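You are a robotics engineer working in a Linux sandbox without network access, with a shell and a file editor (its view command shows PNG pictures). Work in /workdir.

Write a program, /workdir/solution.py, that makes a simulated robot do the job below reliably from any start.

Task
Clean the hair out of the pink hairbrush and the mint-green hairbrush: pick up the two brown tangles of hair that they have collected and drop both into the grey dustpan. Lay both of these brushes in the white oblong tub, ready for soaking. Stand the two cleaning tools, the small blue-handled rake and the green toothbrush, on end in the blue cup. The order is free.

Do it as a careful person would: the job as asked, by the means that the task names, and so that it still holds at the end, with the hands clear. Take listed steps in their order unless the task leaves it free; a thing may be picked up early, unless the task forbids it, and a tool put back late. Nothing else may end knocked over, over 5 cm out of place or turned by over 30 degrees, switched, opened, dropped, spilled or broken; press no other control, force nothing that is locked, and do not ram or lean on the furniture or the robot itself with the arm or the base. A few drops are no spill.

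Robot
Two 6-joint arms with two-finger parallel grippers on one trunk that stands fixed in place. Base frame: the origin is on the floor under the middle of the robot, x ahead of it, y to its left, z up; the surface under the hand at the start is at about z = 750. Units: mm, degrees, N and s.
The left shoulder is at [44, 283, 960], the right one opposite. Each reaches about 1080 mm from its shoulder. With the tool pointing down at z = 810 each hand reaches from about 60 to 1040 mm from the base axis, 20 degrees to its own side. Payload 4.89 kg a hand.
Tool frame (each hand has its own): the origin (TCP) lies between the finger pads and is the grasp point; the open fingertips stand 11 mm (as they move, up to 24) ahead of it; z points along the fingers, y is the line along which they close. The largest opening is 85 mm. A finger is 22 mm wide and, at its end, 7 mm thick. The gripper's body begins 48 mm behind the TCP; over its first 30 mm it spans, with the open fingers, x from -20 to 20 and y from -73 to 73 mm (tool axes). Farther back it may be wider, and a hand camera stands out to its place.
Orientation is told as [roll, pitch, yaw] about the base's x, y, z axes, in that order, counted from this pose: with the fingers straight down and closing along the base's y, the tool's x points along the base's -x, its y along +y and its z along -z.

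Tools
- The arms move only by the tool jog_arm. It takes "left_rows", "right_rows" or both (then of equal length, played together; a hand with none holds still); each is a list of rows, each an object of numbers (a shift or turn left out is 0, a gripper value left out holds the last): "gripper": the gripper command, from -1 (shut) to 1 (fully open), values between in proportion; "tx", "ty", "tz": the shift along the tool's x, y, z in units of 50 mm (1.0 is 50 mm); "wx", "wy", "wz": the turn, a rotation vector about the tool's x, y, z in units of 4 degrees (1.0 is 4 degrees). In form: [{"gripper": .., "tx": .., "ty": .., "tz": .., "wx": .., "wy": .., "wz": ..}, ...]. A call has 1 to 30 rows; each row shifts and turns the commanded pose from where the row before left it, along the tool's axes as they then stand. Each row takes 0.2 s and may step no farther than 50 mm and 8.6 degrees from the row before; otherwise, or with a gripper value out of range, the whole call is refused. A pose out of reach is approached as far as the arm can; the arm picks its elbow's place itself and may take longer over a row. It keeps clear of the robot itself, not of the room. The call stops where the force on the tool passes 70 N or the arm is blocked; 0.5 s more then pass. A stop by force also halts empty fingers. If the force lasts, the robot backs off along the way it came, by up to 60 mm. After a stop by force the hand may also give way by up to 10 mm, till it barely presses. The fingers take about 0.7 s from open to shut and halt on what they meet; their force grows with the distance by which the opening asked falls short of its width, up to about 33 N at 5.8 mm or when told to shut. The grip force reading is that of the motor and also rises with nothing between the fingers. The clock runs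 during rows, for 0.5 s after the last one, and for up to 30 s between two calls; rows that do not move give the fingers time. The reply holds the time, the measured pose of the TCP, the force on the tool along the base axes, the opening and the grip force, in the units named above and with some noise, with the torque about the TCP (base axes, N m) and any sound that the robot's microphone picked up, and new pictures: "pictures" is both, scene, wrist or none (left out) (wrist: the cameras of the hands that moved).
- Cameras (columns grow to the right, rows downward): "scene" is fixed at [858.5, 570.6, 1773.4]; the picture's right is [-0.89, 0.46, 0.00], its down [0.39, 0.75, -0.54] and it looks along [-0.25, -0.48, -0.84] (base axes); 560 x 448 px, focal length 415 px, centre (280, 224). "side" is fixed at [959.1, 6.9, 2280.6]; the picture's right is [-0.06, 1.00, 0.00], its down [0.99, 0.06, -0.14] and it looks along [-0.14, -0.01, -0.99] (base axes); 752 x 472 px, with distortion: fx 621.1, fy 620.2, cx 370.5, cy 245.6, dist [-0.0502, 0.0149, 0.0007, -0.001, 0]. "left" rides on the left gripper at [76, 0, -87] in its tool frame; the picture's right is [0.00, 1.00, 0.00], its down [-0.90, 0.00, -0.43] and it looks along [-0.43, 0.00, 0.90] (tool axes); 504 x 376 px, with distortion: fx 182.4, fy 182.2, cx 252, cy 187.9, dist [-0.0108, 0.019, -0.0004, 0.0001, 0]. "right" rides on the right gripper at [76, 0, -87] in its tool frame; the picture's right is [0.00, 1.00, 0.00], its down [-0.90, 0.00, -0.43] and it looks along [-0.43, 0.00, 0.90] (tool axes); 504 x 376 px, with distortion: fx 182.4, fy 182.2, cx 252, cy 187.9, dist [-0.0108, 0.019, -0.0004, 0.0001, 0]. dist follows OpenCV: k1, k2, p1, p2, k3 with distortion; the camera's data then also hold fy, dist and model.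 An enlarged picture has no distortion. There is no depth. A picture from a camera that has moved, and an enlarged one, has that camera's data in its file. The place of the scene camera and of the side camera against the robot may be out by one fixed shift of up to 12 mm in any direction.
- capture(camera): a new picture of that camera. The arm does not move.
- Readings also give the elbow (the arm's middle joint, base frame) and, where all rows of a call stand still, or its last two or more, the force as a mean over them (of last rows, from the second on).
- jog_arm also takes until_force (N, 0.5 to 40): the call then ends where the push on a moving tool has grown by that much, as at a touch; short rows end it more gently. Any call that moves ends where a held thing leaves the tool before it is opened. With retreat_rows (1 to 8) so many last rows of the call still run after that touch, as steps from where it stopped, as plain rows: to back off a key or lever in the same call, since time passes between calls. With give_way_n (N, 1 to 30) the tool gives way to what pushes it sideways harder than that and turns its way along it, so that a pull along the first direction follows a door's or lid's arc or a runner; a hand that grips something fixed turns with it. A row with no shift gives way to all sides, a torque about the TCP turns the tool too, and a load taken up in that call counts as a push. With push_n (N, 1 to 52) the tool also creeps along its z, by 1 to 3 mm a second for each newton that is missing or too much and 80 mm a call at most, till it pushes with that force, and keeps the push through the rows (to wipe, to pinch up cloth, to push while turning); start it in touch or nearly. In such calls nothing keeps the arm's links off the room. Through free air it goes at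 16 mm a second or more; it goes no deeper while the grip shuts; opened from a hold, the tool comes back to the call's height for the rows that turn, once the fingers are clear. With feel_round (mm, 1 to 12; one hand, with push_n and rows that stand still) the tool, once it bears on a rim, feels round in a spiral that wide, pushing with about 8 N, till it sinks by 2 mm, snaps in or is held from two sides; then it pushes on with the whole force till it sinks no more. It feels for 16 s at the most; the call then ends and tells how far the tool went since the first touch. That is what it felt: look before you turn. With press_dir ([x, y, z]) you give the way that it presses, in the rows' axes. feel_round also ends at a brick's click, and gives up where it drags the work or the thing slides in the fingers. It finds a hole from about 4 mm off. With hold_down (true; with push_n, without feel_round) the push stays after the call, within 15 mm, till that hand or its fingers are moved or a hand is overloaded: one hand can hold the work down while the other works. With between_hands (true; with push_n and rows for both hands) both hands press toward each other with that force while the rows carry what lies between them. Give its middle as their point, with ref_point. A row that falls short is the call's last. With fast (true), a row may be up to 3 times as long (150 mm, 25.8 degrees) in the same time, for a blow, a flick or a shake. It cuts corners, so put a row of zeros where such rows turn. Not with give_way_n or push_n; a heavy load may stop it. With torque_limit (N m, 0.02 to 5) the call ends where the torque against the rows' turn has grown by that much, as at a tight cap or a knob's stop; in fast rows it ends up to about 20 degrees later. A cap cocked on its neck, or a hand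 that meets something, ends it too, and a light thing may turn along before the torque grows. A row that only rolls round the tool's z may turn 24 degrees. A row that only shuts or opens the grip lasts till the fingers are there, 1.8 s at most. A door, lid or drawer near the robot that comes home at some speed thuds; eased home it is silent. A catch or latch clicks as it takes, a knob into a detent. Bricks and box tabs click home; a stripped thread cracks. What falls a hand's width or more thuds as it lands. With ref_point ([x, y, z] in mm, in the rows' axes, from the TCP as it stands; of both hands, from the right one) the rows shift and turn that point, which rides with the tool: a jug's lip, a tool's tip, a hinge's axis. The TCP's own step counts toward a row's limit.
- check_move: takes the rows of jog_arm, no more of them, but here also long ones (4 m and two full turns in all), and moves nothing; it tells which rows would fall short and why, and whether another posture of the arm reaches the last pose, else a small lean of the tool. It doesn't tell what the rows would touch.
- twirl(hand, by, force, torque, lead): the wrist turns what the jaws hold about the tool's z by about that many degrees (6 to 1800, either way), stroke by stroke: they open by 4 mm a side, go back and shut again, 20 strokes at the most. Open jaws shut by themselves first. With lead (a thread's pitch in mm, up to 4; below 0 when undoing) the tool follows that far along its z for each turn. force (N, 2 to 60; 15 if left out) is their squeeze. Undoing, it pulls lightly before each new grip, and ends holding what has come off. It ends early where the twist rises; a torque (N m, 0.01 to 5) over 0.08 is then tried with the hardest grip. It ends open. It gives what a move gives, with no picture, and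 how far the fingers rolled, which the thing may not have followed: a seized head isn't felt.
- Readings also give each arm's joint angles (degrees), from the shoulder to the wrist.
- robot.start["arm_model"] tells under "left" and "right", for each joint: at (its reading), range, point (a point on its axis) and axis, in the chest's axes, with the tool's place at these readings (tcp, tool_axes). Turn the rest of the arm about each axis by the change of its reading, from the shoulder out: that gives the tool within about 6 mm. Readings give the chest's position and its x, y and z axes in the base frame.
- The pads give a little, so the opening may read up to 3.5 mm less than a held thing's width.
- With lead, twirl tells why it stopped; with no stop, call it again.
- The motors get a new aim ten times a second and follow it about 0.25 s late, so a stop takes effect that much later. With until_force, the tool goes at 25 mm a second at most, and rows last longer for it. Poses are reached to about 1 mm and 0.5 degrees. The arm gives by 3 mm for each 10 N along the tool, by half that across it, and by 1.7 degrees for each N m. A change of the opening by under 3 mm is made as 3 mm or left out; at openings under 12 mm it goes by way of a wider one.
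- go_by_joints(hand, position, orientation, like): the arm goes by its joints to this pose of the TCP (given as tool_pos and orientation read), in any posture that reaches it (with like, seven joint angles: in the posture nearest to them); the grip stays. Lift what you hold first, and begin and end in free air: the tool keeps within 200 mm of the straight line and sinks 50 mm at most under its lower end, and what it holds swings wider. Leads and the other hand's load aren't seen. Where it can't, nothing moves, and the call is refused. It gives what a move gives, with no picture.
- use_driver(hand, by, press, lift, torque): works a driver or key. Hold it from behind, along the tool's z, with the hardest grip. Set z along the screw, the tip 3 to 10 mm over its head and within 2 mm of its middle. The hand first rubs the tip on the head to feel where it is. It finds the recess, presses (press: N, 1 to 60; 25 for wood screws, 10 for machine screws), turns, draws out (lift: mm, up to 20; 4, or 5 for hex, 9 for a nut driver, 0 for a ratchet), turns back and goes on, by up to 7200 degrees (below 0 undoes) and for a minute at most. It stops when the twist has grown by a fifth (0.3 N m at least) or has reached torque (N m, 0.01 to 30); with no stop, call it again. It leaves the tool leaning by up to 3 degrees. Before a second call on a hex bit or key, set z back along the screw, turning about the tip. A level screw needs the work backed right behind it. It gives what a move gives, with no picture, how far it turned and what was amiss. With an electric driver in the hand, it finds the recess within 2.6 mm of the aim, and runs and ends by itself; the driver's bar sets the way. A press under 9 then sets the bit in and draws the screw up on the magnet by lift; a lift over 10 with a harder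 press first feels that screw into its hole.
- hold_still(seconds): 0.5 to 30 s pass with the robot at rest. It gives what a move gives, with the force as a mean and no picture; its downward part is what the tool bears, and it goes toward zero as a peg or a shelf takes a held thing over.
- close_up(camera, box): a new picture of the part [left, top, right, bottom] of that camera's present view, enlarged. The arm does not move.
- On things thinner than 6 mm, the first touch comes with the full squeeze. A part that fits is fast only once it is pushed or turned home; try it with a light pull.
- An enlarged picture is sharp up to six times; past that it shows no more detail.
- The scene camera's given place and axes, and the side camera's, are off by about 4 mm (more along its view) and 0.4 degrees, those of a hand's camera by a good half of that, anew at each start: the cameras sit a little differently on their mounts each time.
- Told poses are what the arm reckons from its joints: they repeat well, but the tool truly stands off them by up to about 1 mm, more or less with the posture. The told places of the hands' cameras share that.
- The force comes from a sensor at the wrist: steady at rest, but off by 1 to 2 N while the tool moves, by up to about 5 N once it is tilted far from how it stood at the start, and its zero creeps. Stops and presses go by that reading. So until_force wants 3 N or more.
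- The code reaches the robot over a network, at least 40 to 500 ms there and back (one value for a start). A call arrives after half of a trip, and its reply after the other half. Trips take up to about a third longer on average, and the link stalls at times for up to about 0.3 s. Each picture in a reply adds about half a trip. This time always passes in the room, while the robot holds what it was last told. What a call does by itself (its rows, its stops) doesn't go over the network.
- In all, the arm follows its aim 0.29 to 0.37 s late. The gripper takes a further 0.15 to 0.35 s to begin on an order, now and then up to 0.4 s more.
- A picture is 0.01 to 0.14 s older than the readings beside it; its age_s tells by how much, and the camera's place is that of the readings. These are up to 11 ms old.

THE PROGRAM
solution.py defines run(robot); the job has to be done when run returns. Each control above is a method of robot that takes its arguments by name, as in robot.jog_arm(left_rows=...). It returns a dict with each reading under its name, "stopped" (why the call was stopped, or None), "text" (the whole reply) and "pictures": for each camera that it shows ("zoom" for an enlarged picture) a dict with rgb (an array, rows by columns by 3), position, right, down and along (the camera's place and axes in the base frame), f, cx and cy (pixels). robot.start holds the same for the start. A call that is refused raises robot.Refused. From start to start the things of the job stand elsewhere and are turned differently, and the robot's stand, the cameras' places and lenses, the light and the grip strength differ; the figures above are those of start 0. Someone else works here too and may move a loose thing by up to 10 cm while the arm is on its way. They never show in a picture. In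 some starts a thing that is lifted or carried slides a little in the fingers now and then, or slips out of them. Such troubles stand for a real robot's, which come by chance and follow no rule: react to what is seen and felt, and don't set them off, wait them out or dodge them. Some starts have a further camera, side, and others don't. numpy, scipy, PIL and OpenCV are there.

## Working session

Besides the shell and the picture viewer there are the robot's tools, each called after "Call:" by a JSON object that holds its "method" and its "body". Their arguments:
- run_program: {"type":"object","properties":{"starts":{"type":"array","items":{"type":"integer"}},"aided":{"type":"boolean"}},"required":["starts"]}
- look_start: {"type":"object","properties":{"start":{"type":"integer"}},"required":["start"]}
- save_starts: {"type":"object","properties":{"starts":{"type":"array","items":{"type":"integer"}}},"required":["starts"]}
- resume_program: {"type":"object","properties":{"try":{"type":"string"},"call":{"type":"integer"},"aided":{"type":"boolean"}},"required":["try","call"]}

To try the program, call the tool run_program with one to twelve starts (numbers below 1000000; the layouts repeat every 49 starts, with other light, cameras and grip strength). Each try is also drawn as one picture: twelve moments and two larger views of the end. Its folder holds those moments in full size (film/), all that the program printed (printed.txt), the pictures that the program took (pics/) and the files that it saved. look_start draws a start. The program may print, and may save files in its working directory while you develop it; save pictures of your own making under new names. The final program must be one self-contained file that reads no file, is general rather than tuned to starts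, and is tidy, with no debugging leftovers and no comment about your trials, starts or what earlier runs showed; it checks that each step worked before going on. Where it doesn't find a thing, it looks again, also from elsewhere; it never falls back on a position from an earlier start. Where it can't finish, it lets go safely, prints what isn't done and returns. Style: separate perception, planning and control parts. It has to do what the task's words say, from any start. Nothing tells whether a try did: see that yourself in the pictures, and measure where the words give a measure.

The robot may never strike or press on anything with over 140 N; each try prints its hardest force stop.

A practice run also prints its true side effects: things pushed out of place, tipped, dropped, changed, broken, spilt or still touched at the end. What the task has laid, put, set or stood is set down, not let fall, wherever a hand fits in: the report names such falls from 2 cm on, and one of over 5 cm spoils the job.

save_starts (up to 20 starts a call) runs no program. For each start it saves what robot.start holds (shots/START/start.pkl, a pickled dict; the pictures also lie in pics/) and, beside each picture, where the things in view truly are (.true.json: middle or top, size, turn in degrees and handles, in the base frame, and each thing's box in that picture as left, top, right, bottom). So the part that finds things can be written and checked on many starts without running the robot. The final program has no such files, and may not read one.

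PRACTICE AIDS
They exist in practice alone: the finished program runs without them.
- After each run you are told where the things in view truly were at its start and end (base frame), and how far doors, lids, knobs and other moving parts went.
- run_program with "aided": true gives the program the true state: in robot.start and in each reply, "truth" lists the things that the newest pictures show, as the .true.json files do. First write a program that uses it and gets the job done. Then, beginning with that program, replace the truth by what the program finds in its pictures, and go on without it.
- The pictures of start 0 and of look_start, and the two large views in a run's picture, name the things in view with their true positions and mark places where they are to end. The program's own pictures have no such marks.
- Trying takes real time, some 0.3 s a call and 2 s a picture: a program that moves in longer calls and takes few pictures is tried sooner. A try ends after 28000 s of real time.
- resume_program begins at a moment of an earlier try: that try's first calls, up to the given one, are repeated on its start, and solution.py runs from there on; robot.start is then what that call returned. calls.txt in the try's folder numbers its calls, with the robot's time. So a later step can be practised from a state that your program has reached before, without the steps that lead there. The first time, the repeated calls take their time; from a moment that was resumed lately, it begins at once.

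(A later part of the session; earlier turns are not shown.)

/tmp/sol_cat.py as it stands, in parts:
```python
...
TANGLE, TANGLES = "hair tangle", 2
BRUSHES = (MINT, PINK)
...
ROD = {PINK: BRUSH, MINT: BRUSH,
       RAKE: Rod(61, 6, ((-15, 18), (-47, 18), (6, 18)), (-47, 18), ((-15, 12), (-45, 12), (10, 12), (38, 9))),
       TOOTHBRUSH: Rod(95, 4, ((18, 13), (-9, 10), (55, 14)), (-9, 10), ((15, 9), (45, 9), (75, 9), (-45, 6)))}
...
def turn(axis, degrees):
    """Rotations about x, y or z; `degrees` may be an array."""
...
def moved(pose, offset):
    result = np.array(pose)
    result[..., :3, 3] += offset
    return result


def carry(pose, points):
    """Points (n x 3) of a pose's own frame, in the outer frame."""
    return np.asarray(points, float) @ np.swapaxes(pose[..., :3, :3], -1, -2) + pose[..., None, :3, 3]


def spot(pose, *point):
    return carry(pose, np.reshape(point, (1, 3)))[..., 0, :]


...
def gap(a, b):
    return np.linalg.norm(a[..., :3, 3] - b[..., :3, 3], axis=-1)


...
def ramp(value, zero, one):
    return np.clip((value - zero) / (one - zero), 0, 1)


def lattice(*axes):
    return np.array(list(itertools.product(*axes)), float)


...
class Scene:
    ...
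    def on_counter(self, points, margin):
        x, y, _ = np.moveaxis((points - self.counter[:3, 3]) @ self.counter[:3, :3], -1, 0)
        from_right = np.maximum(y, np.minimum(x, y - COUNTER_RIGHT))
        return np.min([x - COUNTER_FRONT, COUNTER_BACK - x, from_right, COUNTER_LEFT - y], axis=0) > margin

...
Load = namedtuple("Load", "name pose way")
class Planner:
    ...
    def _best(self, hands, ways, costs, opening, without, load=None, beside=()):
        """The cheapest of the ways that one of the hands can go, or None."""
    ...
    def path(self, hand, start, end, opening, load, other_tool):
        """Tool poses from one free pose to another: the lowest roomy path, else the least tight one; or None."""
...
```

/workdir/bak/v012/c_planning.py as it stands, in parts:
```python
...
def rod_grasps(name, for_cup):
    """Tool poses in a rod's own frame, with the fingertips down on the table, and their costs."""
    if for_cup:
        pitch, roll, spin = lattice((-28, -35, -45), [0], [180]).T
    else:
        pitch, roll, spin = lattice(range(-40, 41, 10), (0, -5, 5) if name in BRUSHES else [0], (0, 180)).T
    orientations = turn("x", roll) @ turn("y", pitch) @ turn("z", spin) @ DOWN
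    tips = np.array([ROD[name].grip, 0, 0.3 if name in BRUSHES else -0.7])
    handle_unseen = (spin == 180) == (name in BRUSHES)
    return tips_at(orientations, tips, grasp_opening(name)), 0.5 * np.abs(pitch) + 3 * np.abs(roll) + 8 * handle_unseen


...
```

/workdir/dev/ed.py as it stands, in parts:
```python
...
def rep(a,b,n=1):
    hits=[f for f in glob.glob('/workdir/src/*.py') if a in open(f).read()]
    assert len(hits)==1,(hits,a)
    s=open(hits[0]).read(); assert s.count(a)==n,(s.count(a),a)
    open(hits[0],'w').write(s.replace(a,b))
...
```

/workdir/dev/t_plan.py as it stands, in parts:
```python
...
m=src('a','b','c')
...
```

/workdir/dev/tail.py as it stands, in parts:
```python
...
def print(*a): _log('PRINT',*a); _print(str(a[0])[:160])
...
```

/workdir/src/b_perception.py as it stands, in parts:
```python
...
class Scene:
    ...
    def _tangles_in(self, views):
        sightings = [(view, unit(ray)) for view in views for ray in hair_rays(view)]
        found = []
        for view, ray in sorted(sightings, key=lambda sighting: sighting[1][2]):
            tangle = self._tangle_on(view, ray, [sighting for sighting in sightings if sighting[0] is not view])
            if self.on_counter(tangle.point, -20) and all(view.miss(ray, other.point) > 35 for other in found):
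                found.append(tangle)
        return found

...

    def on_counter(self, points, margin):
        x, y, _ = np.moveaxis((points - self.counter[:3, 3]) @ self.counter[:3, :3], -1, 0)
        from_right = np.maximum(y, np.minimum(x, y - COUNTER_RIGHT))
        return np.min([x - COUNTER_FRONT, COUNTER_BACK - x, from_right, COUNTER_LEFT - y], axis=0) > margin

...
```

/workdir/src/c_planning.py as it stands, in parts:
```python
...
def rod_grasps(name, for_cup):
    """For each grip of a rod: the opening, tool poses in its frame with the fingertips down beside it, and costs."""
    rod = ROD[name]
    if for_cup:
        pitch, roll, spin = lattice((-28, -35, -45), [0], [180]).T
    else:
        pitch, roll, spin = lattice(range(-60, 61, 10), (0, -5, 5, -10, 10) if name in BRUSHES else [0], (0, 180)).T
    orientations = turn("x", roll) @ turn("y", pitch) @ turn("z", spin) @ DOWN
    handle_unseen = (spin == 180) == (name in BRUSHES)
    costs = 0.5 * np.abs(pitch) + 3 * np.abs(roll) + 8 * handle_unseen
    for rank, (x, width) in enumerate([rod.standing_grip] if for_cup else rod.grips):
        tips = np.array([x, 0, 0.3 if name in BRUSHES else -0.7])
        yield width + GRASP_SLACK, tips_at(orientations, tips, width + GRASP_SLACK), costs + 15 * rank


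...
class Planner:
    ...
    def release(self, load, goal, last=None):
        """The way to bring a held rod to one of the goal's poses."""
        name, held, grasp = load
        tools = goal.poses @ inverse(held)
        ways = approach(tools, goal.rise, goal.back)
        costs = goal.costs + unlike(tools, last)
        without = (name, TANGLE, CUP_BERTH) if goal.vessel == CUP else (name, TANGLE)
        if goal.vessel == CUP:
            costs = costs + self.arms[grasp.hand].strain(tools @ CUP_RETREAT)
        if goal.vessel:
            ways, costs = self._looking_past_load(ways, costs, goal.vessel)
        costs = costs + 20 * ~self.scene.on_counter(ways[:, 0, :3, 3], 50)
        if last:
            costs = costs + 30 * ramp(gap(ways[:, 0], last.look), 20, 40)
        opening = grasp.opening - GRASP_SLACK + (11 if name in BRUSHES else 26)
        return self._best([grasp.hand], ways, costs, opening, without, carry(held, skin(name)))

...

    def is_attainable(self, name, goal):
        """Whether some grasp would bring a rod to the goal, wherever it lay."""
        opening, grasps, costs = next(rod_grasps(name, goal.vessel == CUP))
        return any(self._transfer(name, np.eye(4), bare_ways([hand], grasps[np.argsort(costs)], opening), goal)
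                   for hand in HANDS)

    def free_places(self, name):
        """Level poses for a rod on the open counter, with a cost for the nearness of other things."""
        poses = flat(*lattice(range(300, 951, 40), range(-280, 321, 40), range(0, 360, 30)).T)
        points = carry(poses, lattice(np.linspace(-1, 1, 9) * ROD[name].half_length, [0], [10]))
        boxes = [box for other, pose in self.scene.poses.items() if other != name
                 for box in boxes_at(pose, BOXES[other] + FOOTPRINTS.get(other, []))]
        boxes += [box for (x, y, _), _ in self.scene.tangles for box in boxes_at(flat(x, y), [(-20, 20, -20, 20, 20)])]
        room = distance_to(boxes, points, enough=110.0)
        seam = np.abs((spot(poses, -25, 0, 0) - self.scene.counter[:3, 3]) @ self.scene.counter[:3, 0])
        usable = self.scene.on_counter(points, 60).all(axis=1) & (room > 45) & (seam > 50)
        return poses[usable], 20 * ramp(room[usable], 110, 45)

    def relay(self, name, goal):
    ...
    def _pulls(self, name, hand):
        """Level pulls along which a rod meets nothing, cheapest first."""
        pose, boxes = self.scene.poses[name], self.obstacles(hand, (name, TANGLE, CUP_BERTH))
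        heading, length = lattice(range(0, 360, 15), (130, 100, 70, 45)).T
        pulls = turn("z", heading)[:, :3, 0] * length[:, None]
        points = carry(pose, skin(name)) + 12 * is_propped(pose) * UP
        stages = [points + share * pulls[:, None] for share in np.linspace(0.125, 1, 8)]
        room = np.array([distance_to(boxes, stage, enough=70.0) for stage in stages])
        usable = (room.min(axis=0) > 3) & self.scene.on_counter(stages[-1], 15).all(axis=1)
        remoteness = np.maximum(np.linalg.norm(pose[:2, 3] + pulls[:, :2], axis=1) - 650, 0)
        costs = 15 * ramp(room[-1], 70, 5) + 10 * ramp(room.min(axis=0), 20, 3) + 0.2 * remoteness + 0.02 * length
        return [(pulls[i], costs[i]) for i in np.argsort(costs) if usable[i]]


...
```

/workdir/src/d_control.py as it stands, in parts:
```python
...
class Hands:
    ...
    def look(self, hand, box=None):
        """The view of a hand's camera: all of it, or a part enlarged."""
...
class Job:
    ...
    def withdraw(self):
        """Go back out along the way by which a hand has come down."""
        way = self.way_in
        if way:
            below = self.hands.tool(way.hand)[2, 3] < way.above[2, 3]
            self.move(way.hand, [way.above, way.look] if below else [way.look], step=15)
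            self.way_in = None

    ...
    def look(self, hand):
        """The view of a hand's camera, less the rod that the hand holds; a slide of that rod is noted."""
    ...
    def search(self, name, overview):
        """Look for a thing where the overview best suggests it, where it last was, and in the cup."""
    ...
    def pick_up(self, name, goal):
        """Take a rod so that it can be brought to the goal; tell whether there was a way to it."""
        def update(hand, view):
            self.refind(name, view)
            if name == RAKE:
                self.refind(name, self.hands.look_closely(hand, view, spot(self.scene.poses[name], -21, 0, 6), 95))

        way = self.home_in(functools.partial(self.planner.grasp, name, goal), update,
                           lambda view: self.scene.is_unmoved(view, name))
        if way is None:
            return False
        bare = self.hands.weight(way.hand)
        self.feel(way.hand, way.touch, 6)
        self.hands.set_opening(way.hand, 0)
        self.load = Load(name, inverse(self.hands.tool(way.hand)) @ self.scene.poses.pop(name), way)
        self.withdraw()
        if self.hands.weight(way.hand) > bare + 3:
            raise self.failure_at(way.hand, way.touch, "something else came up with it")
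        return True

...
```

```bash
cd /workdir/dev; cat t_slips.py; cat ed.py; cat t_plan.py; python t_slips.py lost 019 02 2>&1 | tail -50
```

```text
import glob,re,sys,collections
rows=[]
for f in sorted(sum((glob.glob('/workdir/runs/%s*/log.txt'%p) for p in sys.argv[2:]),[])):
    L=[re.sub(r'\s+',' ',l).strip() for l in open(f)]
    name=None
    for i,l in enumerate(L):
        if 'capture' in l and 'pick_up/home_in' in l:
            for x in L[i+1:i+6]:
                if ' locate ' in x: name=x.split('locate ')[1].split(' [')[0]; break
        if re.search(r'jog . 1 pick_up \[',l):
            g=re.search(r'\[(.*?)\] \[(.*?)\] w (\S+) F \[(.*?)\]',l); t0=float(l.split()[0])
            ws=[];lost=None;slid=0
            for x in L[i+1:]:
                if 'SABOT' in x: break
                if 'SLID' in x: slid+=1
                if 'PRINT' in x:
                    if 'not in the f' in x: lost=prev
                    break
                if ' jog ' in x and x.split(' jog ')[1][0]==l.split(' jog ')[1][0]:
                    w=float(re.search(r' w (\S+)',x).group(1))
                    if w>float(g.group(3))+5: break
                    ws.append(w); prev=x.split(' jog ')[1].split(' [')[0]+' '+''.join(re.findall(r'row \d+',x))
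            rows.append((name,f.split('/')[3],g.group(1).split(', ')[2],g.group(2),float(g.group(3)),g.group(4).split(', ')[2],ws,slid,lost))
import numpy as np
from scipy.spatial.transform import Rotation
cnt=collections.defaultdict(lambda:[0,0,0])
for r in rows:
    R=Rotation.from_euler('xyz',eval(r[3]),degrees=True).as_matrix()
    roll=abs(np.degrees(np.arcsin(R[2,1]))); pitch=abs(np.degrees(np.arcsin(R[2,0])))
    k=(r[0],int(5*round(roll/5)),'p>20' if pitch>20 else 'p<=20'); cnt[k][0]+=1; cnt[k][1]+=r[8] is not None; cnt[k][2]+=r[7]>0
    if sys.argv[1] in r[0] or sys.argv[1]=='lost' and (r[8] or r[7]): print(r[0][:5],r[1],'z',r[2],'roll %d pitch %d'%(roll,pitch),'w',r[4],'F',r[5],r[6],'slid',r[7],r[8] or '')
for k in sorted(cnt): print(k,cnt[k])
import glob
def rep(a,b,n=1):
    hits=[f for f in glob.glob('/workdir/src/*.py') if a in open(f).read()]
    assert len(hits)==1,(hits,a)
    s=open(hits[0]).read(); assert s.count(a)==n,(s.count(a),a)
    open(hits[0],'w').write(s.replace(a,b))
def between(a,z,b):
    hits=[f for f in glob.glob('/workdir/src/*.py') if a in open(f).read()]
    assert len(hits)==1,(hits,a)
    s=open(hits[0]).read(); assert s.count(a)==1,a
    i=s.index(a); j=s.index(z,i+len(a)) if z else len(s)
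    open(hits[0],'w').write(s[:i]+b+s[j:])
from common import *
import time,sys
m=src('a','b','c')
def scene_of(s):
    st,tr=load(s); sc=m.Scene()
    for n,k in NAMES.items():
        c=tr[k].get('centre',tr[k].get('top')); sc.poses[n]=m.flat(c[0],c[1],tr[k]['yaw']+180*(n=='toothbrush'))
    sc.counter,score=m.locate_counter([m.View(st['pictures'][c]) for c in('left','right','side') if c in st['pictures']])
    sc.tangles=[m.Tangle(np.array(tr['round hair tangle']['centre']),m.PINK),m.Tangle(np.array(tr['long hair tangle']['centre']),m.MINT)]
    return st,sc
def d(w): return 'None' if w is None else '%s t%d c%d'%(w.hand[0],np.degrees(np.arccos(-w.touch[2,2].clip(-1,1))).round(),w.cost)
def hair(P,sc,o):
    for t in sc.tangles:
        h=P.hold(t.support); w=P.pinch(t,0,*([[m.other_hand(h.hand)],None,[h.touch]] if h else []))
        x=t.support[:4]+' %4d %4d '%tuple(t.point[:2])+d(w)+(' hold '+d(h) if w else ' DRAG '+d(P.drag(t.support)))
        if h:
            if P.path(w.hand,m.PARKED[w.hand],w.look,85,None,h.touch) is None: x+=' NOPATH1'
            if P.path(h.hand,h.look,m.PARKED[h.hand],85,None,w.look) is None: x+=' NOPATH2'
        o.append(x)
def rods(P,sc,o):
    sc.tangles=[]
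    for n in m.RODS:
        g=P.goal(n); w=P.grasp(n,g); x=n[:4]+' '
        if not w:
            r=P.relay(n,g)
            if r:
                w=P.grasp(n,r); x+='relay '+d(w)+' '; held=m.inverse(w.touch)@sc.poses.pop(n); rel=P.release(m.Load(n,held,w),r)
                if P.path(w.hand,w.look,rel.look,20,m.carry(held,m.skin(n)),m.PARKED[m.other_hand(w.hand)]) is None: x+=' NOPATH'
                sc.poses[n]=m.moved(r.poses[0],-2*m.UP); w=P.grasp(n,g)
            else: x+='DRAG '+d(P.drag(n))+' '
        if w:
            held=m.inverse(w.touch)@sc.poses[n]; rel=P.release(m.Load(n,held,w),g); x+=d(w)+'>'+d(rel)[2:]
            del sc.poses[n]
            if P.path(w.hand,w.look,rel.look,20,m.carry(held,m.skin(n)),m.PARKED[m.other_hand(w.hand)]) is None: x+=' NOPATH'
            if n in m.BRUSHES: q=rel.touch@held; sc.poses[n]=m.flat(*q[:2,3],m.yaw_of(q))
            else: q=rel.touch@held; sc.standing[n]=sc.poses["cup"]@m.turn("z",m.yaw_of(q)-m.yaw_of(sc.poses["cup"]))@m.turn("z",180)@m.shift(-17,0,7)@m.turn("y",116)@m.shift(-61,0,-6); x+=" y%d z%d"%(m.yaw_of(q),q[2,3])
        else: del sc.poses[n]
        o.append(x)
if __name__=='__main__':
  for s in map(int,sys.argv[2:]) if sys.argv[2:] else range(35):
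    st,sc=scene_of(s); P=m.Planner(st,sc); o=[]; t0=time.time()
    if 'h' in sys.argv[1]: hair(P,sc,o)
    if 'r' in sys.argv[1]: rods(P,sc,o)
    print(s,' | '.join(o),'%.0fs'%(time.time()-t0),flush=True)
tooth 024_start174 z 776.1 roll 0 pitch 28 w 10.5 F 2.5 [10.5, 10.5, 10.5, 10.5] slid 1 
pink  024_start177 z 774.8 roll 0 pitch 0 w 21.6 F -0.5 [21.6, 20.8, 20.8, 20.8] slid 1 
rake 024_start177 z 776.6 roll 0 pitch 28 w 18.0 F 1.8 [18.0, 18.0, 18.0, 18.0] slid 1 
tooth 024_start177 z 776.6 roll 0 pitch 28 w 11.2 F 2.3 [10.8, 0.0] slid 0 l 9 put_down/home_in row 1
pink  025_start165 z 775.0 roll 0 pitch 0 w 22.4 F 0.3 [22.4, 22.4, 22.4, 22.4] slid 1 
pink  025_start166 z 774.8 roll 0 pitch 0 w 22.0 F 0.1 [22.0, 21.2, 21.2, 21.2] slid 1 
rake 025_start166 z 776.9 roll 0 pitch 20 w 18.0 F 3.3 [18.0, 18.0, 18.0, 18.0] slid 1 
pink  025_start196 z 776.6 roll 0 pitch 10 w 22.4 F -0.6 [22.4, 22.1, 0.0] slid 0 l 6 put_down/home_in/hover row 6
rake 025_start196 z 776.5 roll 0 pitch 19 w 18.2 F 1.9 [18.2, 18.2, 18.2, 18.2] slid 1 
rake 025_start196 z 776.6 roll 0 pitch 28 w 18.2 F 1.3 [18.2, 18.2, 18.2, 18.2] slid 1 
tooth 025_start196 z 776.6 roll 0 pitch 28 w 10.9 F 2.8 [0.0] slid 0 r 7 pick_up/withdraw row 7
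rake 025_start219 z 774.6 roll 0 pitch 0 w 18.0 F 2.7 [18.0, 18.0, 18.0, 18.0, 18.0, 18.0, 18.0] slid 1 
mint  025_start230 z 774.0 roll 0 pitch 0 w 22.1 F 0.1 [22.1, 21.1, 21.1, 21.1] slid 1 
pink  025_start230 z 776.0 roll 0 pitch 10 w 26.9 F -0.2 [26.9, 25.9, 25.9, 25.9] slid 1 
rake 025_start230 z 777.0 roll 0 pitch 19 w 17.9 F 1.9 [17.9, 17.9, 17.9, 17.9] slid 1 
rake 025_start230 z 776.8 roll 0 pitch 28 w 17.9 F 2.9 [17.9, 17.9, 17.9, 17.9] slid 1 
tooth 025_start230 z 774.1 roll 0 pitch 0 w 14.4 F 1.5 [0.0] slid 0 l 7 pick_up/withdraw row 5
tooth 025_start230 z 776.8 roll 0 pitch 28 w 10.9 F 5.4 [0.0] slid 0 r 7 pick_up/withdraw row 6
pink  026_start247 z 775.5 roll 0 pitch 0 w 21.9 F 0.2 [21.2, 21.2, 21.2, 21.2] slid 1 
rake 026_start247 z 776.7 roll 0 pitch 28 w 18.0 F 3.3 [18.0, 18.0, 18.0, 18.0] slid 1 
rake 026_start251 z 776.5 roll 0 pitch 28 w 17.9 F 2.7 [17.9, 17.9, 17.9, 17.9] slid 1 
pink  026_start254 z 787.2 roll 9 pitch 9 w 0.0 F 8.2 [0.0] slid 0 l 7 pick_up/withdraw row 4
pink  026_start254 z 787.5 roll 10 pitch 10 w 0.0 F 9.3 [0.0] slid 0 l 7 pick_up/withdraw row 4
tooth 026_start257 z 774.2 roll 0 pitch 0 w 14.3 F 1.3 [0.0] slid 0 l 7 pick_up/withdraw row 6
tooth 026_start257 z 774.3 roll 0 pitch 0 w 14.3 F 2.9 [0.0] slid 0 l 7 pick_up/withdraw row 7
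pink  026_start259 z 778.6 roll 4 pitch 39 w 20.5 F 0.1 [20.2, 19.1, 19.1, 18.7, 18.0, 18.0, 18.0, 0.0] slid 2 l 20 put_down/feel row 11
rake 026_start259 z 774.3 roll 0 pitch 0 w 18.0 F 0.6 [18.0, 18.0, 18.0, 18.0, 18.0, 18.0, 18.0, 18.0] slid 1 
rake 026_start259 z 776.1 roll 0 pitch 28 w 18.0 F 0.9 [18.0, 18.0, 18.0, 18.0] slid 1 
tooth 026_start262 z 776.7 roll 0 pitch 27 w 10.8 F 3.1 [10.8, 10.8, 10.8, 10.8, 10.8, 10.8, 10.8] slid 1 
pink  026_start263 z 775.2 roll 0 pitch 0 w 22.3 F 0.5 [22.3, 22.3, 22.3, 22.3] slid 1 
pink  026_start266 z 775.0 roll 0 pitch 0 w 22.0 F 0.3 [22.0, 21.2, 21.2, 21.2] slid 1 
tooth 026_start266 z 776.6 roll 0 pitch 28 w 10.7 F 3.1 [0.0] slid 0 r 7 pick_up/withdraw row 7
mint  026_start271 z 777.5 roll 0 pitch 30 w 20.7 F -0.9 [20.7, 19.7, 19.7, 19.7, 19.7, 19.7, 19.7, 19.7] slid 1 
rake 026_start276 z 774.2 roll 0 pitch 0 w 17.9 F 2.5 [17.9, 17.9, 17.9, 17.9, 17.9, 17.9, 17.9] slid 2 
rake 026_start276 z 777.1 roll 0 pitch 28 w 17.9 F 2.7 [17.9, 17.9, 17.9, 17.9] slid 1 
('mint hairbrush', 0, 'p<=20') [83, 0, 12]
('mint hairbrush', 0, 'p>20') [7, 0, 1]
('mint hairbrush', 5, 'p<=20') [6, 1, 2]
('mint hairbrush', 10, 'p<=20') [12, 3, 1]
('mint hairbrush', 10, 'p>20') [1, 1, 0]
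('pink hairbrush', 0, 'p<=20') [102, 1, 19]
('pink hairbrush', 0, 'p>20') [16, 0, 0]
('pink hairbrush', 5, 'p<=20') [6, 0, 0]
('pink hairbrush', 5, 'p>20') [5, 1, 1]
('pink hairbrush', 10, 'p<=20') [6, 3, 0]
('pink hairbrush', 10, 'p>20') [1, 0, 0]
('rake', 0, 'p<=20') [49, 0, 19]
('rake', 0, 'p>20') [102, 0, 21]
('toothbrush', 0, 'p<=20') [38, 5, 2]
('toothbrush', 0, 'p>20') [124, 12, 4]
```

```bash
cd /workdir/dev; cat build.sh; cat tail.py 2>/dev/null | head -150; cat t_mask.py; cat lg.sh; cat sh.py
```

```text
#!/bin/bash
cd /workdir; cat src/[a-z]_*.py > solution.py
for f in "$@"; do cat dev/$f.py >> solution.py; done
python3 -c "import ast;ast.parse(open('solution.py').read())"; date


# ---------------- development harness ----------------
import pickle, time, sys, traceback
_N={PINK:PINK,MINT:MINT,RAKE:'brush-cleaning rake',TOOTHBRUSH:'old toothbrush',TUB:'soaking tub',DUSTPAN:'dustpan',CUP:'plastic cup'}
_L=[];_S=[];_T={};_J=[None];_t0=time.time()
def _log(*a):
    j=_J[0]; _L.append('%6.1f %4.0f '%(j.hands.reading['t'] if j else 0,time.time()-_t0)+' '.join(str(x) for x in a))
_print=print
def print(*a): _log('PRINT',*a); _print(str(a[0])[:160])
def _stack(): return '/'.join(f.name for f in traceback.extract_stack() if f.name in('survey','pinch','drop_in_dustpan','draw_nearer','pick_up','put_down','leave_in_cup','let_go_safely','home_in','park','feel','withdraw','hover','search','press_on','stop_holding','search_tangles','look_into_cup'))
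def _short(t): return (t.get('centre',t.get('top')),t.get('yaw'),t.get('tilt'))
class _Spy:
    def __init__(s,r): s._r=r; s.start=r.start; s.Refused=r.Refused; s.n=0
    def __getattr__(s,name):
        def call(**kw):
            r=getattr(s._r,name)(**kw); s.n+=1; j=_J[0]
            if name in('capture','close_up'):
                p=dict(list(r['pictures'].values())[0]);h=kw['camera']
                p.update(cam=h,truth=r.get('truth'),tag=_stack(),call=s.n,load=(j.load.way.hand,j.load.name,j.load.pose) if j.load else None,poses=dict(j.scene.poses),counter=j.scene.counter)
                if h in HANDS: p.update(tool=j.hands.tool(h),opening=j.hands.opening(h))
                p['rgb']=np.asarray(p['rgb'],np.uint8); _S.append(p)
                _log('#%d'%s.n,name,h,p['tag'],'shot',len(_S)-1)
                for t in r.get('truth') or []:
                    o=_T.get(t['name'])
                    if 'top' in t and o: t=dict(t,centre=t['top'][:2]+[787.])
                    if o and np.abs(np.subtract(_short(o)[0],_short(t)[0]))[:2 if 'tub' in t['name'] else 3].max()>2: _log('      TRUTH',t['name'],_short(t))
                    _T[t['name']]=t
            else:
                h='left' if 'left_rows' in kw else 'right'; rows=kw.get(h+'_rows',[])
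                _log('#%d'%s.n,name[:3],h[0],len(rows),_stack(),r[h+'_tool_pos'],[round(x) for x in r[h+'_orientation']],'w',r[h+'_gripper_width'],'F',r[h+'_wrist_force'],r['stopped'] or '',*[(k,v) for k,v in r.items() if 'sound' in k or 'heard' in k or 'micro' in k])
            return r
        return call
def _err(name,pose):
    t=_T.get(_N[name])
    if not t: return ''
    c=_short(t)[0]; d=inverse(flat(c[0],c[1],0 if name==CUP else t['yaw']+180*(name==TOOTHBRUSH)))@pose; per={TUB:180,CUP:1e-9}.get(name,360)
    return 'err %.1f %.1f %.1f'%(d[0,3],d[1,3],(yaw_of(d)+per/2)%per-per/2)
_locate=locate
def locate(views,name,*a,**k):
    f=_locate(views,name,*a,**k); pose,score=f
    if sys._getframe(1).f_code.co_name!='is_unmoved': _log('      locate',name,pose[:3,3].round(),round(yaw_of(pose)),'score %.2f'%score,_err(name,pose))
    return f
_lp=locate_propped
def locate_propped(views,name,*a,**k):
    f=_lp(views,name,*a,**k); pose,score=f; _log('      propped',name,pose[:3,3].round(),round(yaw_of(pose)),'pitch %d'%np.degrees(np.arcsin(-pose[2,0])),'score %.2f'%score,_err(name,pose)); return f
_fih=slid_pose
def slid_pose(view,name,tool,held,*a):
    pose=_fih(view,name,tool,held,*a)
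    if pose is None: return pose
    d=inverse(held)@pose; t=_T.get(_N[name])
    e='' if not t else 'tilt true %d fit %d'%(t['tilt'],np.degrees(np.arccos((tool@pose)[2,2])))
    _log('      SLID',name,d[:3,3].round(1),'pitch %.1f'%np.degrees(np.arctan2(d[0,2],d[0,0])),e); return pose
_ft=Scene.find_tangles
def _ft2(s,*a,**k):
    f=_ft(s,*a,**k); _log('      tangles',[(t.point.round().astype(int).tolist(),*t[1:]) for t in f],'true',[np.int_(_T[n]['centre']).tolist() for n in _T if 'tangle' in n]); return f
Scene.find_tangles=_ft2
_ji=Job.__init__
def _ji2(s,r): _ji(s,r); _J[0]=s; _log('camera',{h:e.round(1).tolist() for h,e in s.hands.camera_errors.items()})
Job.__init__=_ji2
_run=run
def run(robot):
    try: _run(_Spy(robot))
    except BaseException: _log(traceback.format_exc()); raise
    finally:
        open('log.txt','w').write('\n'.join(_L)+'\n'); pickle.dump(_S,open('shots.pkl','wb'))
_sl=Scene.is_unmoved
def _sl2(s,v,n):
    r=_sl(s,v,n)
    if not r: _log('      MOVED',n)
    return r
Scene.is_unmoved=_sl2
_fs=Scene.find_standing
def _fs2(s,v):
    _fs(s,v); _log('      standing',{n:round(yaw_of(p)) for n,p in s.standing.items()})
Scene.find_standing=_fs2
from common import *
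import sys,ast
m=src()
def views_of(run):
    S=pickle.load(open(run+'/shots.pkl','rb'))
    ce=ast.literal_eval(open(run+'/log.txt').readline().split('camera ')[1])
    def V(i):
        p=S[i]; return m.View({**p,'position':p['position']-p['tool'][:3,:3]@ce[p['cam']]},p['tool'],p['opening'])
    return S,V
if __name__=='__main__':
  runs=sorted(glob.glob('../runs/019*')+glob.glob('../runs/02[0-2]*'))[int(sys.argv[1])::2]
  for run in runs:
    S,V=views_of(run); idx=[i for i,p in enumerate(S) if p['tag']=='survey'][-4:]
    vs=[V(i) for i in idx]; cup=m.locate(vs,m.CUP).pose; ms=[v.without(m.CUP,cup) for v in vs]
    out=[]
    for n in m.TOOLS:
        f=m.locate(ms,n); out.append('%s %.2f d%d'%(n[:4],f.score,m.gap(f.pose,cup)))
    idx=[i for i,p in enumerate(S) if 'look_into_cup' in p['tag']][-6:][1::2]
    vs=[V(i) for i in idx]; ms=[v.without(m.CUP,cup) for v in vs]
    for n in m.TOOLS:
        f=m.locate(ms,n,cup,200); out.append('near %s %.2f (%.2f) d%d'%(n[:4],f.score,m.locate(vs,n,cup,200).score,m.gap(f.pose,cup)))
    print(run[8:],*out,flush=True)
#!/bin/bash
# usage: lg.sh run from to
awk -v a=$2 -v b=$3 '$1>=a && $1<=b' /workdir/runs/$1/log.txt | grep -v " survey \|/park\|survey/" | sed -E 's/^ *([0-9.]+) +[0-9]+ +/\1 /; s/hairbrush//; s/the commanded pose is now the measured one//; s/ jog / /; s/, / /g; s/\/home_in//' | cut -c1-${4:-190}
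#!/usr/bin/env python3
# sh.py cols run:i,j,k ...
import sys;sys.path.insert(0,'/workdir/dev')
from common import *
ims=[]
for a in sys.argv[2:]:
    r,ix=a.split(':');S=pickle.load(open(f'/workdir/runs/{r}/shots.pkl','rb'))
    for i in ix.split(','):
        im=np.ascontiguousarray(S[int(i)]['rgb']).astype(np.float32); im=np.clip(255*(im/np.percentile(im,99.5))**0.75,0,255).astype(np.uint8)
        cv2.putText(im,f'{r} {i}',(4,14),0,0.5,(255,255,0),1); ims.append(im)
if os.path.exists('/workdir/viz/s.png'): os.remove('/workdir/viz/s.png')
sheet(ims,int(sys.argv[1]),'/workdir/viz/s.png',min(1,1600/(504*int(sys.argv[1]))))
```

```bash
cd /workdir/dev; cat > /tmp/roll.py <<'E'
import glob,re
import numpy as np
for f in sorted(glob.glob('/workdir/runs/01[5-9]*/log.txt')+glob.glob('/workdir/runs/02*/log.txt')):
    L=[re.sub(r'\s+',' ',l).strip() for l in open(f)]
    for i,l in enumerate(L):
        if 'PRINT toothbrush: it is not in the f' in l:
            j=[x for x in L[:i] if ' jog ' in x][-1]
            if any('SABOT' in x for x in L[i-6:i]): tag='sab'
            else: tag=''
            p=eval(re.search(r'\[.*?\]',j).group(0))
            t=[x for x in L[i:i+60] if 'TRUTH old toothbrush' in x]
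            q=eval(t[0].split('toothbrush ')[1]) if t else None
            print(f.split('/')[3],tag,j.split(' jog ')[1].split(' [')[0],p,q, q and round(np.hypot(q[0][0]-p[0],q[0][1]-p[1])))
E
python /tmp/roll.py
```

```text
016_start4  l 7 pick_up/withdraw [731.4, 58.6, 870.3] ([711.0, 44.0, 758.0], 32.0, 11) 25
019_start23  l 4 put_down/home_in/hover [1008.3, -79.3, 1009.1] ([1005.0, -181.0, 755.0], -33.0, 174) 102
020_start49  r 7 pick_up/withdraw [487.1, 297.0, 843.7] ([508.0, 301.0, 758.0], -171.0, 11) 21
020_start56  r 20 put_down/home_in [842.7, -15.9, 956.2] ([849.0, 46.0, 757.0], 102.0, 96) 62
022_start111  l 7 pick_up/withdraw [687.9, 174.2, 834.3] ([619.0, 161.0, 855.0], -30.0, 1) 70
023_start151 sab l 1 [440.1, 20.2, 906.0] ([416.0, 12.0, 785.0], -177.0, 15) 25
023_start154  r 21 [897.4, -146.3, 976.5] ([926.0, -61.0, 758.0], 67.0, 0) 90
023_start157  r 7 pick_up/withdraw [736.4, -183.1, 876.1] ([745.0, -167.0, 758.0], 32.0, 0) 18
024_start160  l 7 put_down/home_in [603.4, 169.1, 871.7] ([595.0, 171.0, 758.0], -30.0, 11) 9
024_start160 sab r 1 [814.4, -88.2, 985.0] ([942.0, -88.0, 758.0], -8.0, 0) 128
024_start161 sab r 1 [781.8, -44.8, 953.5] ([793.0, 1.0, 758.0], 106.0, 11) 47
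024_start161  r 28 put_down/home_in [809.4, -30.1, 931.6] ([805.0, -70.0, 758.0], 88.0, 0) 40
024_start163  r 7 pick_up/withdraw [350.0, 141.0, 841.5] ([340.0, 117.0, 758.0], 60.0, 0) 26
024_start164  l 10 [565.7, 75.8, 922.5] ([586.0, 184.0, 758.0], -19.0, 11) 110
024_start165 sab r 1 [1052.9, -352.9, 1025.7] ([1111.0, -424.0, 758.0], -44.0, 11) 92
024_start166 sab r 1 [1033.7, -295.4, 1030.6] ([1100.0, -388.0, 758.0], -68.0, 11) 114
024_start168 sab r 1 [861.2, -177.1, 1032.9] ([901.0, -115.0, 758.0], 55.0, 0) 74
024_start170 sab r 1 [1010.8, -134.2, 1032.7] ([1053.0, -113.0, 758.0], 34.0, 2) 47
024_start177 sab l 1 [516.1, -67.4, 965.8] ([565.0, -130.0, 758.0], -61.0, 0) 79
024_start177  l 9 put_down/home_in [495.2, 53.0, 880.5] ([500.0, 57.0, 758.0], -32.0, 0) 6
025_start165 sab r 1 [1009.1, -314.8, 995.0] ([1057.0, -416.0, 758.0], -19.0, 11) 112
025_start166 sab r 1 [1037.6, -292.1, 1031.3] ([1054.0, -395.0, 758.0], -80.0, 11) 104
025_start196 sab r 1 [999.6, -245.3, 1030.0] ([1054.0, -172.0, 758.0], 55.0, 0) 91
025_start196  r 7 pick_up/withdraw [696.7, -280.3, 876.4] ([681.0, -282.0, 758.0], 0.0, 11) 16
025_start203 sab r 1 [997.8, -313.1, 1022.7] ([991.0, -273.0, 758.0], 14.0, 0) 41
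025_start204 sab r 1 [934.2, -265.6, 1031.7] ([1069.0, -270.0, 758.0], -3.0, 0) 135
025_start211 sab r 1 [978.0, -273.4, 995.8] ([1102.0, -219.0, 758.0], 27.0, 11) 135
025_start219 sab r 1 [1020.3, -127.7, 1015.6] ([1047.0, -113.0, 758.0], 17.0, 0) 30
025_start230  l 7 pick_up/withdraw [599.8, 169.4, 837.6] ([620.0, 161.0, 855.0], -29.0, 2) 22
025_start230  r 7 pick_up/withdraw [695.2, 98.9, 847.8] ([678.0, 109.0, 758.0], -29.0, 0) 20
025_start230 sab r 1 [957.1, -304.2, 1033.2] ([986.0, -315.0, 758.0], -15.0, 0) 31
026_start257  l 7 pick_up/withdraw [323.7, 70.9, 859.7] ([324.0, 59.0, 758.0], -81.0, 11) 12
026_start257  l 7 pick_up/withdraw [321.8, 74.8, 870.4] ([146.0, 323.0, 8.0], 123.0, 11) 304
026_start266  r 7 pick_up/withdraw [374.7, 266.8, 875.4] ([363.0, 273.0, 758.0], 2.0, 0) 13
```

```bash
cd /workdir/dev; python - <<'E'
from ed import *
rep('(0, -5, 5, -10, 10) if name in BRUSHES else [0], (0, 180)).T','(0, -5, 5) if name in BRUSHES else [0], (0, 180)).T')
rep('costs = 0.5 * np.abs(pitch) + 3 * np.abs(roll) + 8 * handle_unseen','costs = 0.5 * np.abs(pitch) + 5 * np.abs(roll) + 8 * handle_unseen')
rep('''    def on_counter(self, points, margin):
''','''    def inset(self, points):
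        """How far inside the counter's edges the points are."""
''')
rep('COUNTER_LEFT - y], axis=0) > margin','COUNTER_LEFT - y], axis=0)')
rep('if self.on_counter(tangle.point, -20) and','if self.inset(tangle.point) > -20 and')
rep('costs = costs + 20 * ~self.scene.on_counter(ways[:, 0, :3, 3], 50)','costs = costs + 20 * (self.scene.inset(ways[:, 0, :3, 3]) < 50)')
rep('''        usable = self.scene.on_counter(points, 60).all(axis=1) & (room > 45) & (seam > 50)
        return poses[usable], 20 * ramp(room[usable], 110, 45)
''','''        inset = self.scene.inset(points).min(axis=1)
        usable = (inset > 60) & (room > 45) & (seam > 50)
        return poses[usable], (20 * ramp(room, 110, 45) + 10 * ramp(inset, 140, 60))[usable]
''')
rep('with a cost for the nearness of other things."""','with a cost for the nearness of other things and of edges."""')
rep('self.scene.on_counter(stages[-1], 15).all(axis=1)','(self.scene.inset(stages[-1]).min(axis=1) > 15)')
rep('''    def is_attainable(self, name, goal):
''','''    def lift(self, load):
        """The way of a grasp, but leading out away from the counter's edge where that is near and there is room."""
        name, held, grasp = load
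        heading, length = lattice(range(0, 360, 30), (0, 50, 100, 150)).T
        asides = turn("z", heading)[:, :3, 0] * length[:, None]
        offsets = np.linspace(grasp.look[:3, 3] - grasp.above[:3, 3] + asides, 0, 4, axis=1)
        ways = moved(np.broadcast_to(grasp.above, offsets.shape[:2] + (4, 4)), offsets)
        costs = 60 * ramp(self.scene.inset(spot(ways[:, 0] @ held, 0, 0, 0)), 160, -40) + 0.1 * length
        sway = lattice(np.linspace(-1.1, 1.1, 21) * ROD[name].half_length, range(-24, 25, 12), (-10, 10))
        way = self._best([grasp.hand], ways, costs, grasp.opening, (name, TANGLE), carry(held, sway))
        return grasp._replace(look=way.look) if way else grasp

    def is_attainable(self, name, goal):
''')
rep('''self.scene.poses.pop(name), way)
        self.withdraw()
''','''self.scene.poses.pop(name), way)
        self.way_in = self.planner.lift(self.load)
        self.withdraw()
''')
E
grep -n on_counter ../src/*.py *.py; python lint.py
python - <<'E'
import re
s=open('/workdir/dev/t_plan.py').read()
s=s.replace("""                if P.path(w.hand,w.look,rel.look,20,""","""                w,xx=lifted(P,sc,n,held,w); x+=xx
                if P.path(w.hand,w.look,rel.look,20,""",1)
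s=s.replace("""            del sc.poses[n]
            if P.path""","""            del sc.poses[n]
            w,xx=lifted(P,sc,n,held,w); x+=xx
            if P.path""",1)
s=s.replace("def rods(","""def lifted(P,sc,n,held,w):
    u=P.lift(m.Load(n,held,w)); a,b=[sc.inset((q@held)[:3,3]) for q in (w.touch,u.look)]
    return u,(' L%d:%d>%d '%(m.gap(u.look,w.look).round(),a,b) if min(a,b)<150 or m.gap(u.look,w.look)>1 else '')
def rods(""",1)
open('/workdir/dev/t_plan.py','w').write(s)
E
(python t_plan.py r $(seq 0 2 34) > /tmp/r_a.txt &  python t_plan.py r $(seq 1 2 34) > /tmp/r_b.txt; wait); sort -n /tmp/r_a.txt /tmp/r_b.txt | sed -E 's/ y-?[0-9]+ z[0-9]+//g'
```

```text
e3.py:3:between('''class Scene:''','''    def on_counter(''','''class Scene:
e3.py:83:            if (in_range(tangle) and self.on_counter(tangle.point, -60)
e8.py:39:rep('self.on_counter(tangle.point, -60)','self.on_counter(tangle.point, 0)')
e8.py:40:between('''        supports = ((MINT, 44''','''    def on_counter''','''        def is_over(name, point):
e9.py:13:''','''        usable = (room > 5) & self.scene.on_counter(swept, 40).all(axis=1)
t_stress.py:6:    return m.distance_to(boxes,pts[None])[0]>gapmin and sc.on_counter(p[:3,3],30) and sc.on_counter(pts,-30 if n!=m.DUSTPAN else -100).all() and (m.carry(m.inverse(sc.counter),pts)[:,0]<395).all()
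unused []
unknown set()
unused in update {'goal'}
long [] lines 1892
0 mint l t10 c22>t22 c16 | pink relay r t0 c0  L100:75>161 l t0 c23>t20 c16 L50:143>193  | rake relay l t0 c9  L100:81>170 r t28 c31>t48 c10 | toot r t28 c33>t48 c5 L100:111>173  3s
1 mint l t10 c26>t22 c16 | pink DRAG r t20 c84  | rake l t28 c50>t53 c31 L50:114>166  | toot r t28 c29>t48 c12 L100:57>170  1s
2 mint r t0 c22>t20 c17 | pink r t0 c17>t20 c17 | rake l t28 c52>t53 c29 | toot r t28 c25>t48 c10 L50:80>151  2s
3 mint l t20 c74>t28 c22 L0:114>129  | pink DRAG r t35 c99  | rake relay l t0 c4  L50:73>98 l t28 c30>t48 c10 | toot l t28 c20>t48 c5 L100:59>171  3s
4 mint l t0 c20>t20 c15 | pink l t20 c50>t28 c17 | rake relay l t20 c19  L50:81>149 l t28 c32>t48 c11 | toot relay r t10 c11  L50:90>149 l t28 c21>t48 c4 2s
5 mint l t0 c19>t20 c17 | pink r t0 c28>t15 c24 L50:96>146  | rake l t28 c41>t48 c11 L100:102>163  | toot l t28 c21>t48 c5 L0:63>89  1s
6 mint l t11 c54>t22 c13 | pink l t21 c63>t29 c14 | rake r t28 c31>t48 c10 | toot relay l t0 c11  L0:58>58 r t28 c26>t48 c5 1s
7 mint l t10 c23>t22 c16 | pink relay r t0 c10  L50:121>164 l t0 c20>t20 c17 | rake r t28 c32>t48 c10 | toot r t28 c26>t48 c5 2s
8 mint DRAG l t30 c100  | pink r t10 c77>t22 c40 | rake relay r t0 c7  L50:104>154 r t28 c30>t48 c10 | toot r t28 c25>t48 c4 L50:75>120  2s
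9 mint relay r t40 c83  L50:116>184 l t0 c16>t20 c15 | pink l t21 c74>t29 c14 | rake l t28 c42>t53 c24 L50:105>155  | toot r t28 c33>t48 c12 L150:28>157  2s
10 mint DRAG r t25 c57  | pink r t0 c26>t20 c26 L50:128>178  | rake l t28 c49>t53 c30 L50:91>161  | toot relay r t0 c4  L50:94>144 r t28 c27>t48 c11 2s
11 mint l t0 c18>t20 c17 | pink l t30 c57>t36 c20 L0:116>144  | rake l t28 c36>t48 c19 | toot l t28 c26>t48 c11 L50:67>143  2s
12 mint l t20 c34>t28 c17 L0:129>145  | pink l t10 c30>t22 c15 | rake l t28 c28>t48 c11 L100:82>178  | toot relay l t0 c2  L0:8>8 l t28 c20>t48 c6 1s
13 mint relay l t40 c45  L0:141>176 l t0 c25>t20 c19 | pink l t30 c60>t33 c32 | rake r t28 c30>t48 c11 L50:92>160  | toot relay l t0 c1 r t28 c24>t48 c4 3s
14 mint l t10 c30>t22 c18 | pink DRAG r t30 c93  | rake relay l t0 c9  L100:83>169 r t28 c32>t48 c11 | toot r t28 c26>t48 c5 1s
15 mint relay r t40 c38 l t0 c18>t20 c16 | pink relay r t20 c25 l t0 c38>t20 c31 | rake r t28 c32>t48 c11 L150:40>167  | toot relay l t0 c10 r t28 c25>t48 c5 2s
16 mint r t0 c19>t20 c16 | pink r t0 c16>t20 c16 | rake relay r t10 c14  L100:57>160 r t28 c30>t48 c11 | toot r t28 c20>t48 c5 L100:29>138  1s
17 mint l t0 c18>t20 c17 | pink DRAG r t25 c62  | rake relay l t0 c12  L100:82>168 l t28 c31>t48 c11 | toot l t28 c20>t48 c4 1s
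18 mint l t10 c30>t22 c17 | pink relay r t0 c6  L100:64>150 l t10 c23>t22 c17 | rake relay l t0 c7  L50:130>173 r t28 c45>t53 c26 | toot r t28 c39>t48 c17 L150:34>184  2s
19 mint l t10 c29>t22 c16 | pink relay r t0 c10 l t10 c36>t18 c29 | rake r t28 c34>t48 c13 L0:144>148  | toot r t28 c22>t48 c6 L50:66>135  1s
20 mint l t11 c78>t23 c15 | pink r t0 c43>t26 c39 L50:96>146  | rake l t28 c33>t48 c18 | toot relay l t40 c37  L100:96>173 l t28 c28>t48 c9 2s
21 mint DRAG l t0 c3  | pink r t0 c51>t26 c47 L100:82>182  | rake relay l t0 c1 r t28 c29>t48 c11 | toot r t28 c23>t48 c6 L0:69>94  1s
22 mint r t30 c54>t39 c26 L100:70>176  | pink l t0 c19>t20 c17 | rake r t28 c43>t48 c11 L50:159>184  | toot relay l t20 c12  L50:84>148 r t28 c22>t48 c6 1s
23 mint l t10 c32>t22 c16 | pink l t20 c34>t28 c17 | rake relay l t0 c6  L150:23>152 r t28 c37>t48 c17 | toot relay r t0 c6  L100:97>183 r t28 c29>t48 c9 2s
24 mint l t10 c30>t22 c16 L0:148>158  | pink l t0 c17>t20 c16 | rake r t28 c31>t48 c10 L50:154>171  | toot r t28 c23>t48 c5 L100:53>173  1s
25 mint l t10 c25>t22 c16 | pink relay r t20 c33 l t0 c18>t20 c17 | rake l t28 c29>t48 c11 L0:139>143  | toot l t28 c23>t48 c4 L150:15>169  2s
26 mint l t30 c50>t36 c22 | pink relay r t50 c76  L0:130>171 l t10 c37>t18 c26 | rake relay l t0 c7 l t28 c28>t48 c11 | toot l t28 c27>t48 c5 L150:49>178  2s
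27 mint l t0 c22>t20 c17 | pink relay r t10 c10 l t0 c107>t10 c105 | rake relay r t0 c5  L50:139>164 l t28 c28>t48 c10 | toot r t28 c33>t48 c12 3s
28 mint l t20 c34>t28 c17 L50:92>152  | pink r t0 c38>t26 c33 L50:103>153  | rake relay r t20 c14  L100:64>162 l t28 c27>t48 c11 | toot l t28 c19>t48 c4 L100:61>187  1s
29 mint l t30 c63>t36 c21 L0:113>138  | pink l t30 c50>t36 c21 | rake r t28 c31>t48 c11 L100:56>158  | toot r t28 c21>t48 c5 1s
30 mint l t10 c23>t22 c16 L0:98>104  | pink relay r t0 c4 l t0 c17>t20 c17 | rake l t28 c27>t48 c10 L0:172>147  | toot l t28 c21>t48 c4 3s
31 mint DRAG r t30 c87  | pink l t10 c26>t22 c18 | rake relay l t0 c5 r t28 c27>t48 c11 | toot r t28 c21>t48 c4 L150:6>159  1s
32 mint l t20 c43>t25 c22 | pink relay r t20 c14 l t10 c29>t28 c24 | rake l t28 c38>t48 c17 | toot relay r t0 c5  L100:62>148 l t28 c27>t48 c9 2s
33 mint l t0 c17>t20 c16 | pink relay r t40 c58  L50:86>148 l t0 c19>t20 c16 | rake l t28 c28>t48 c11 | toot l t28 c19>t48 c5 L100:49>171  1s
34 mint l t30 c45>t36 c23 L0:115>143  | pink l t20 c55>t25 c30 | rake relay l t0 c1  L100:65>166 r t28 c29>t48 c10 | toot relay l t0 c1 r t28 c23>t48 c5 2s
```

```bash
cd /workdir/dev; python sh.py 3 026_start259:43,45,47
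```

```text
(no output)
```

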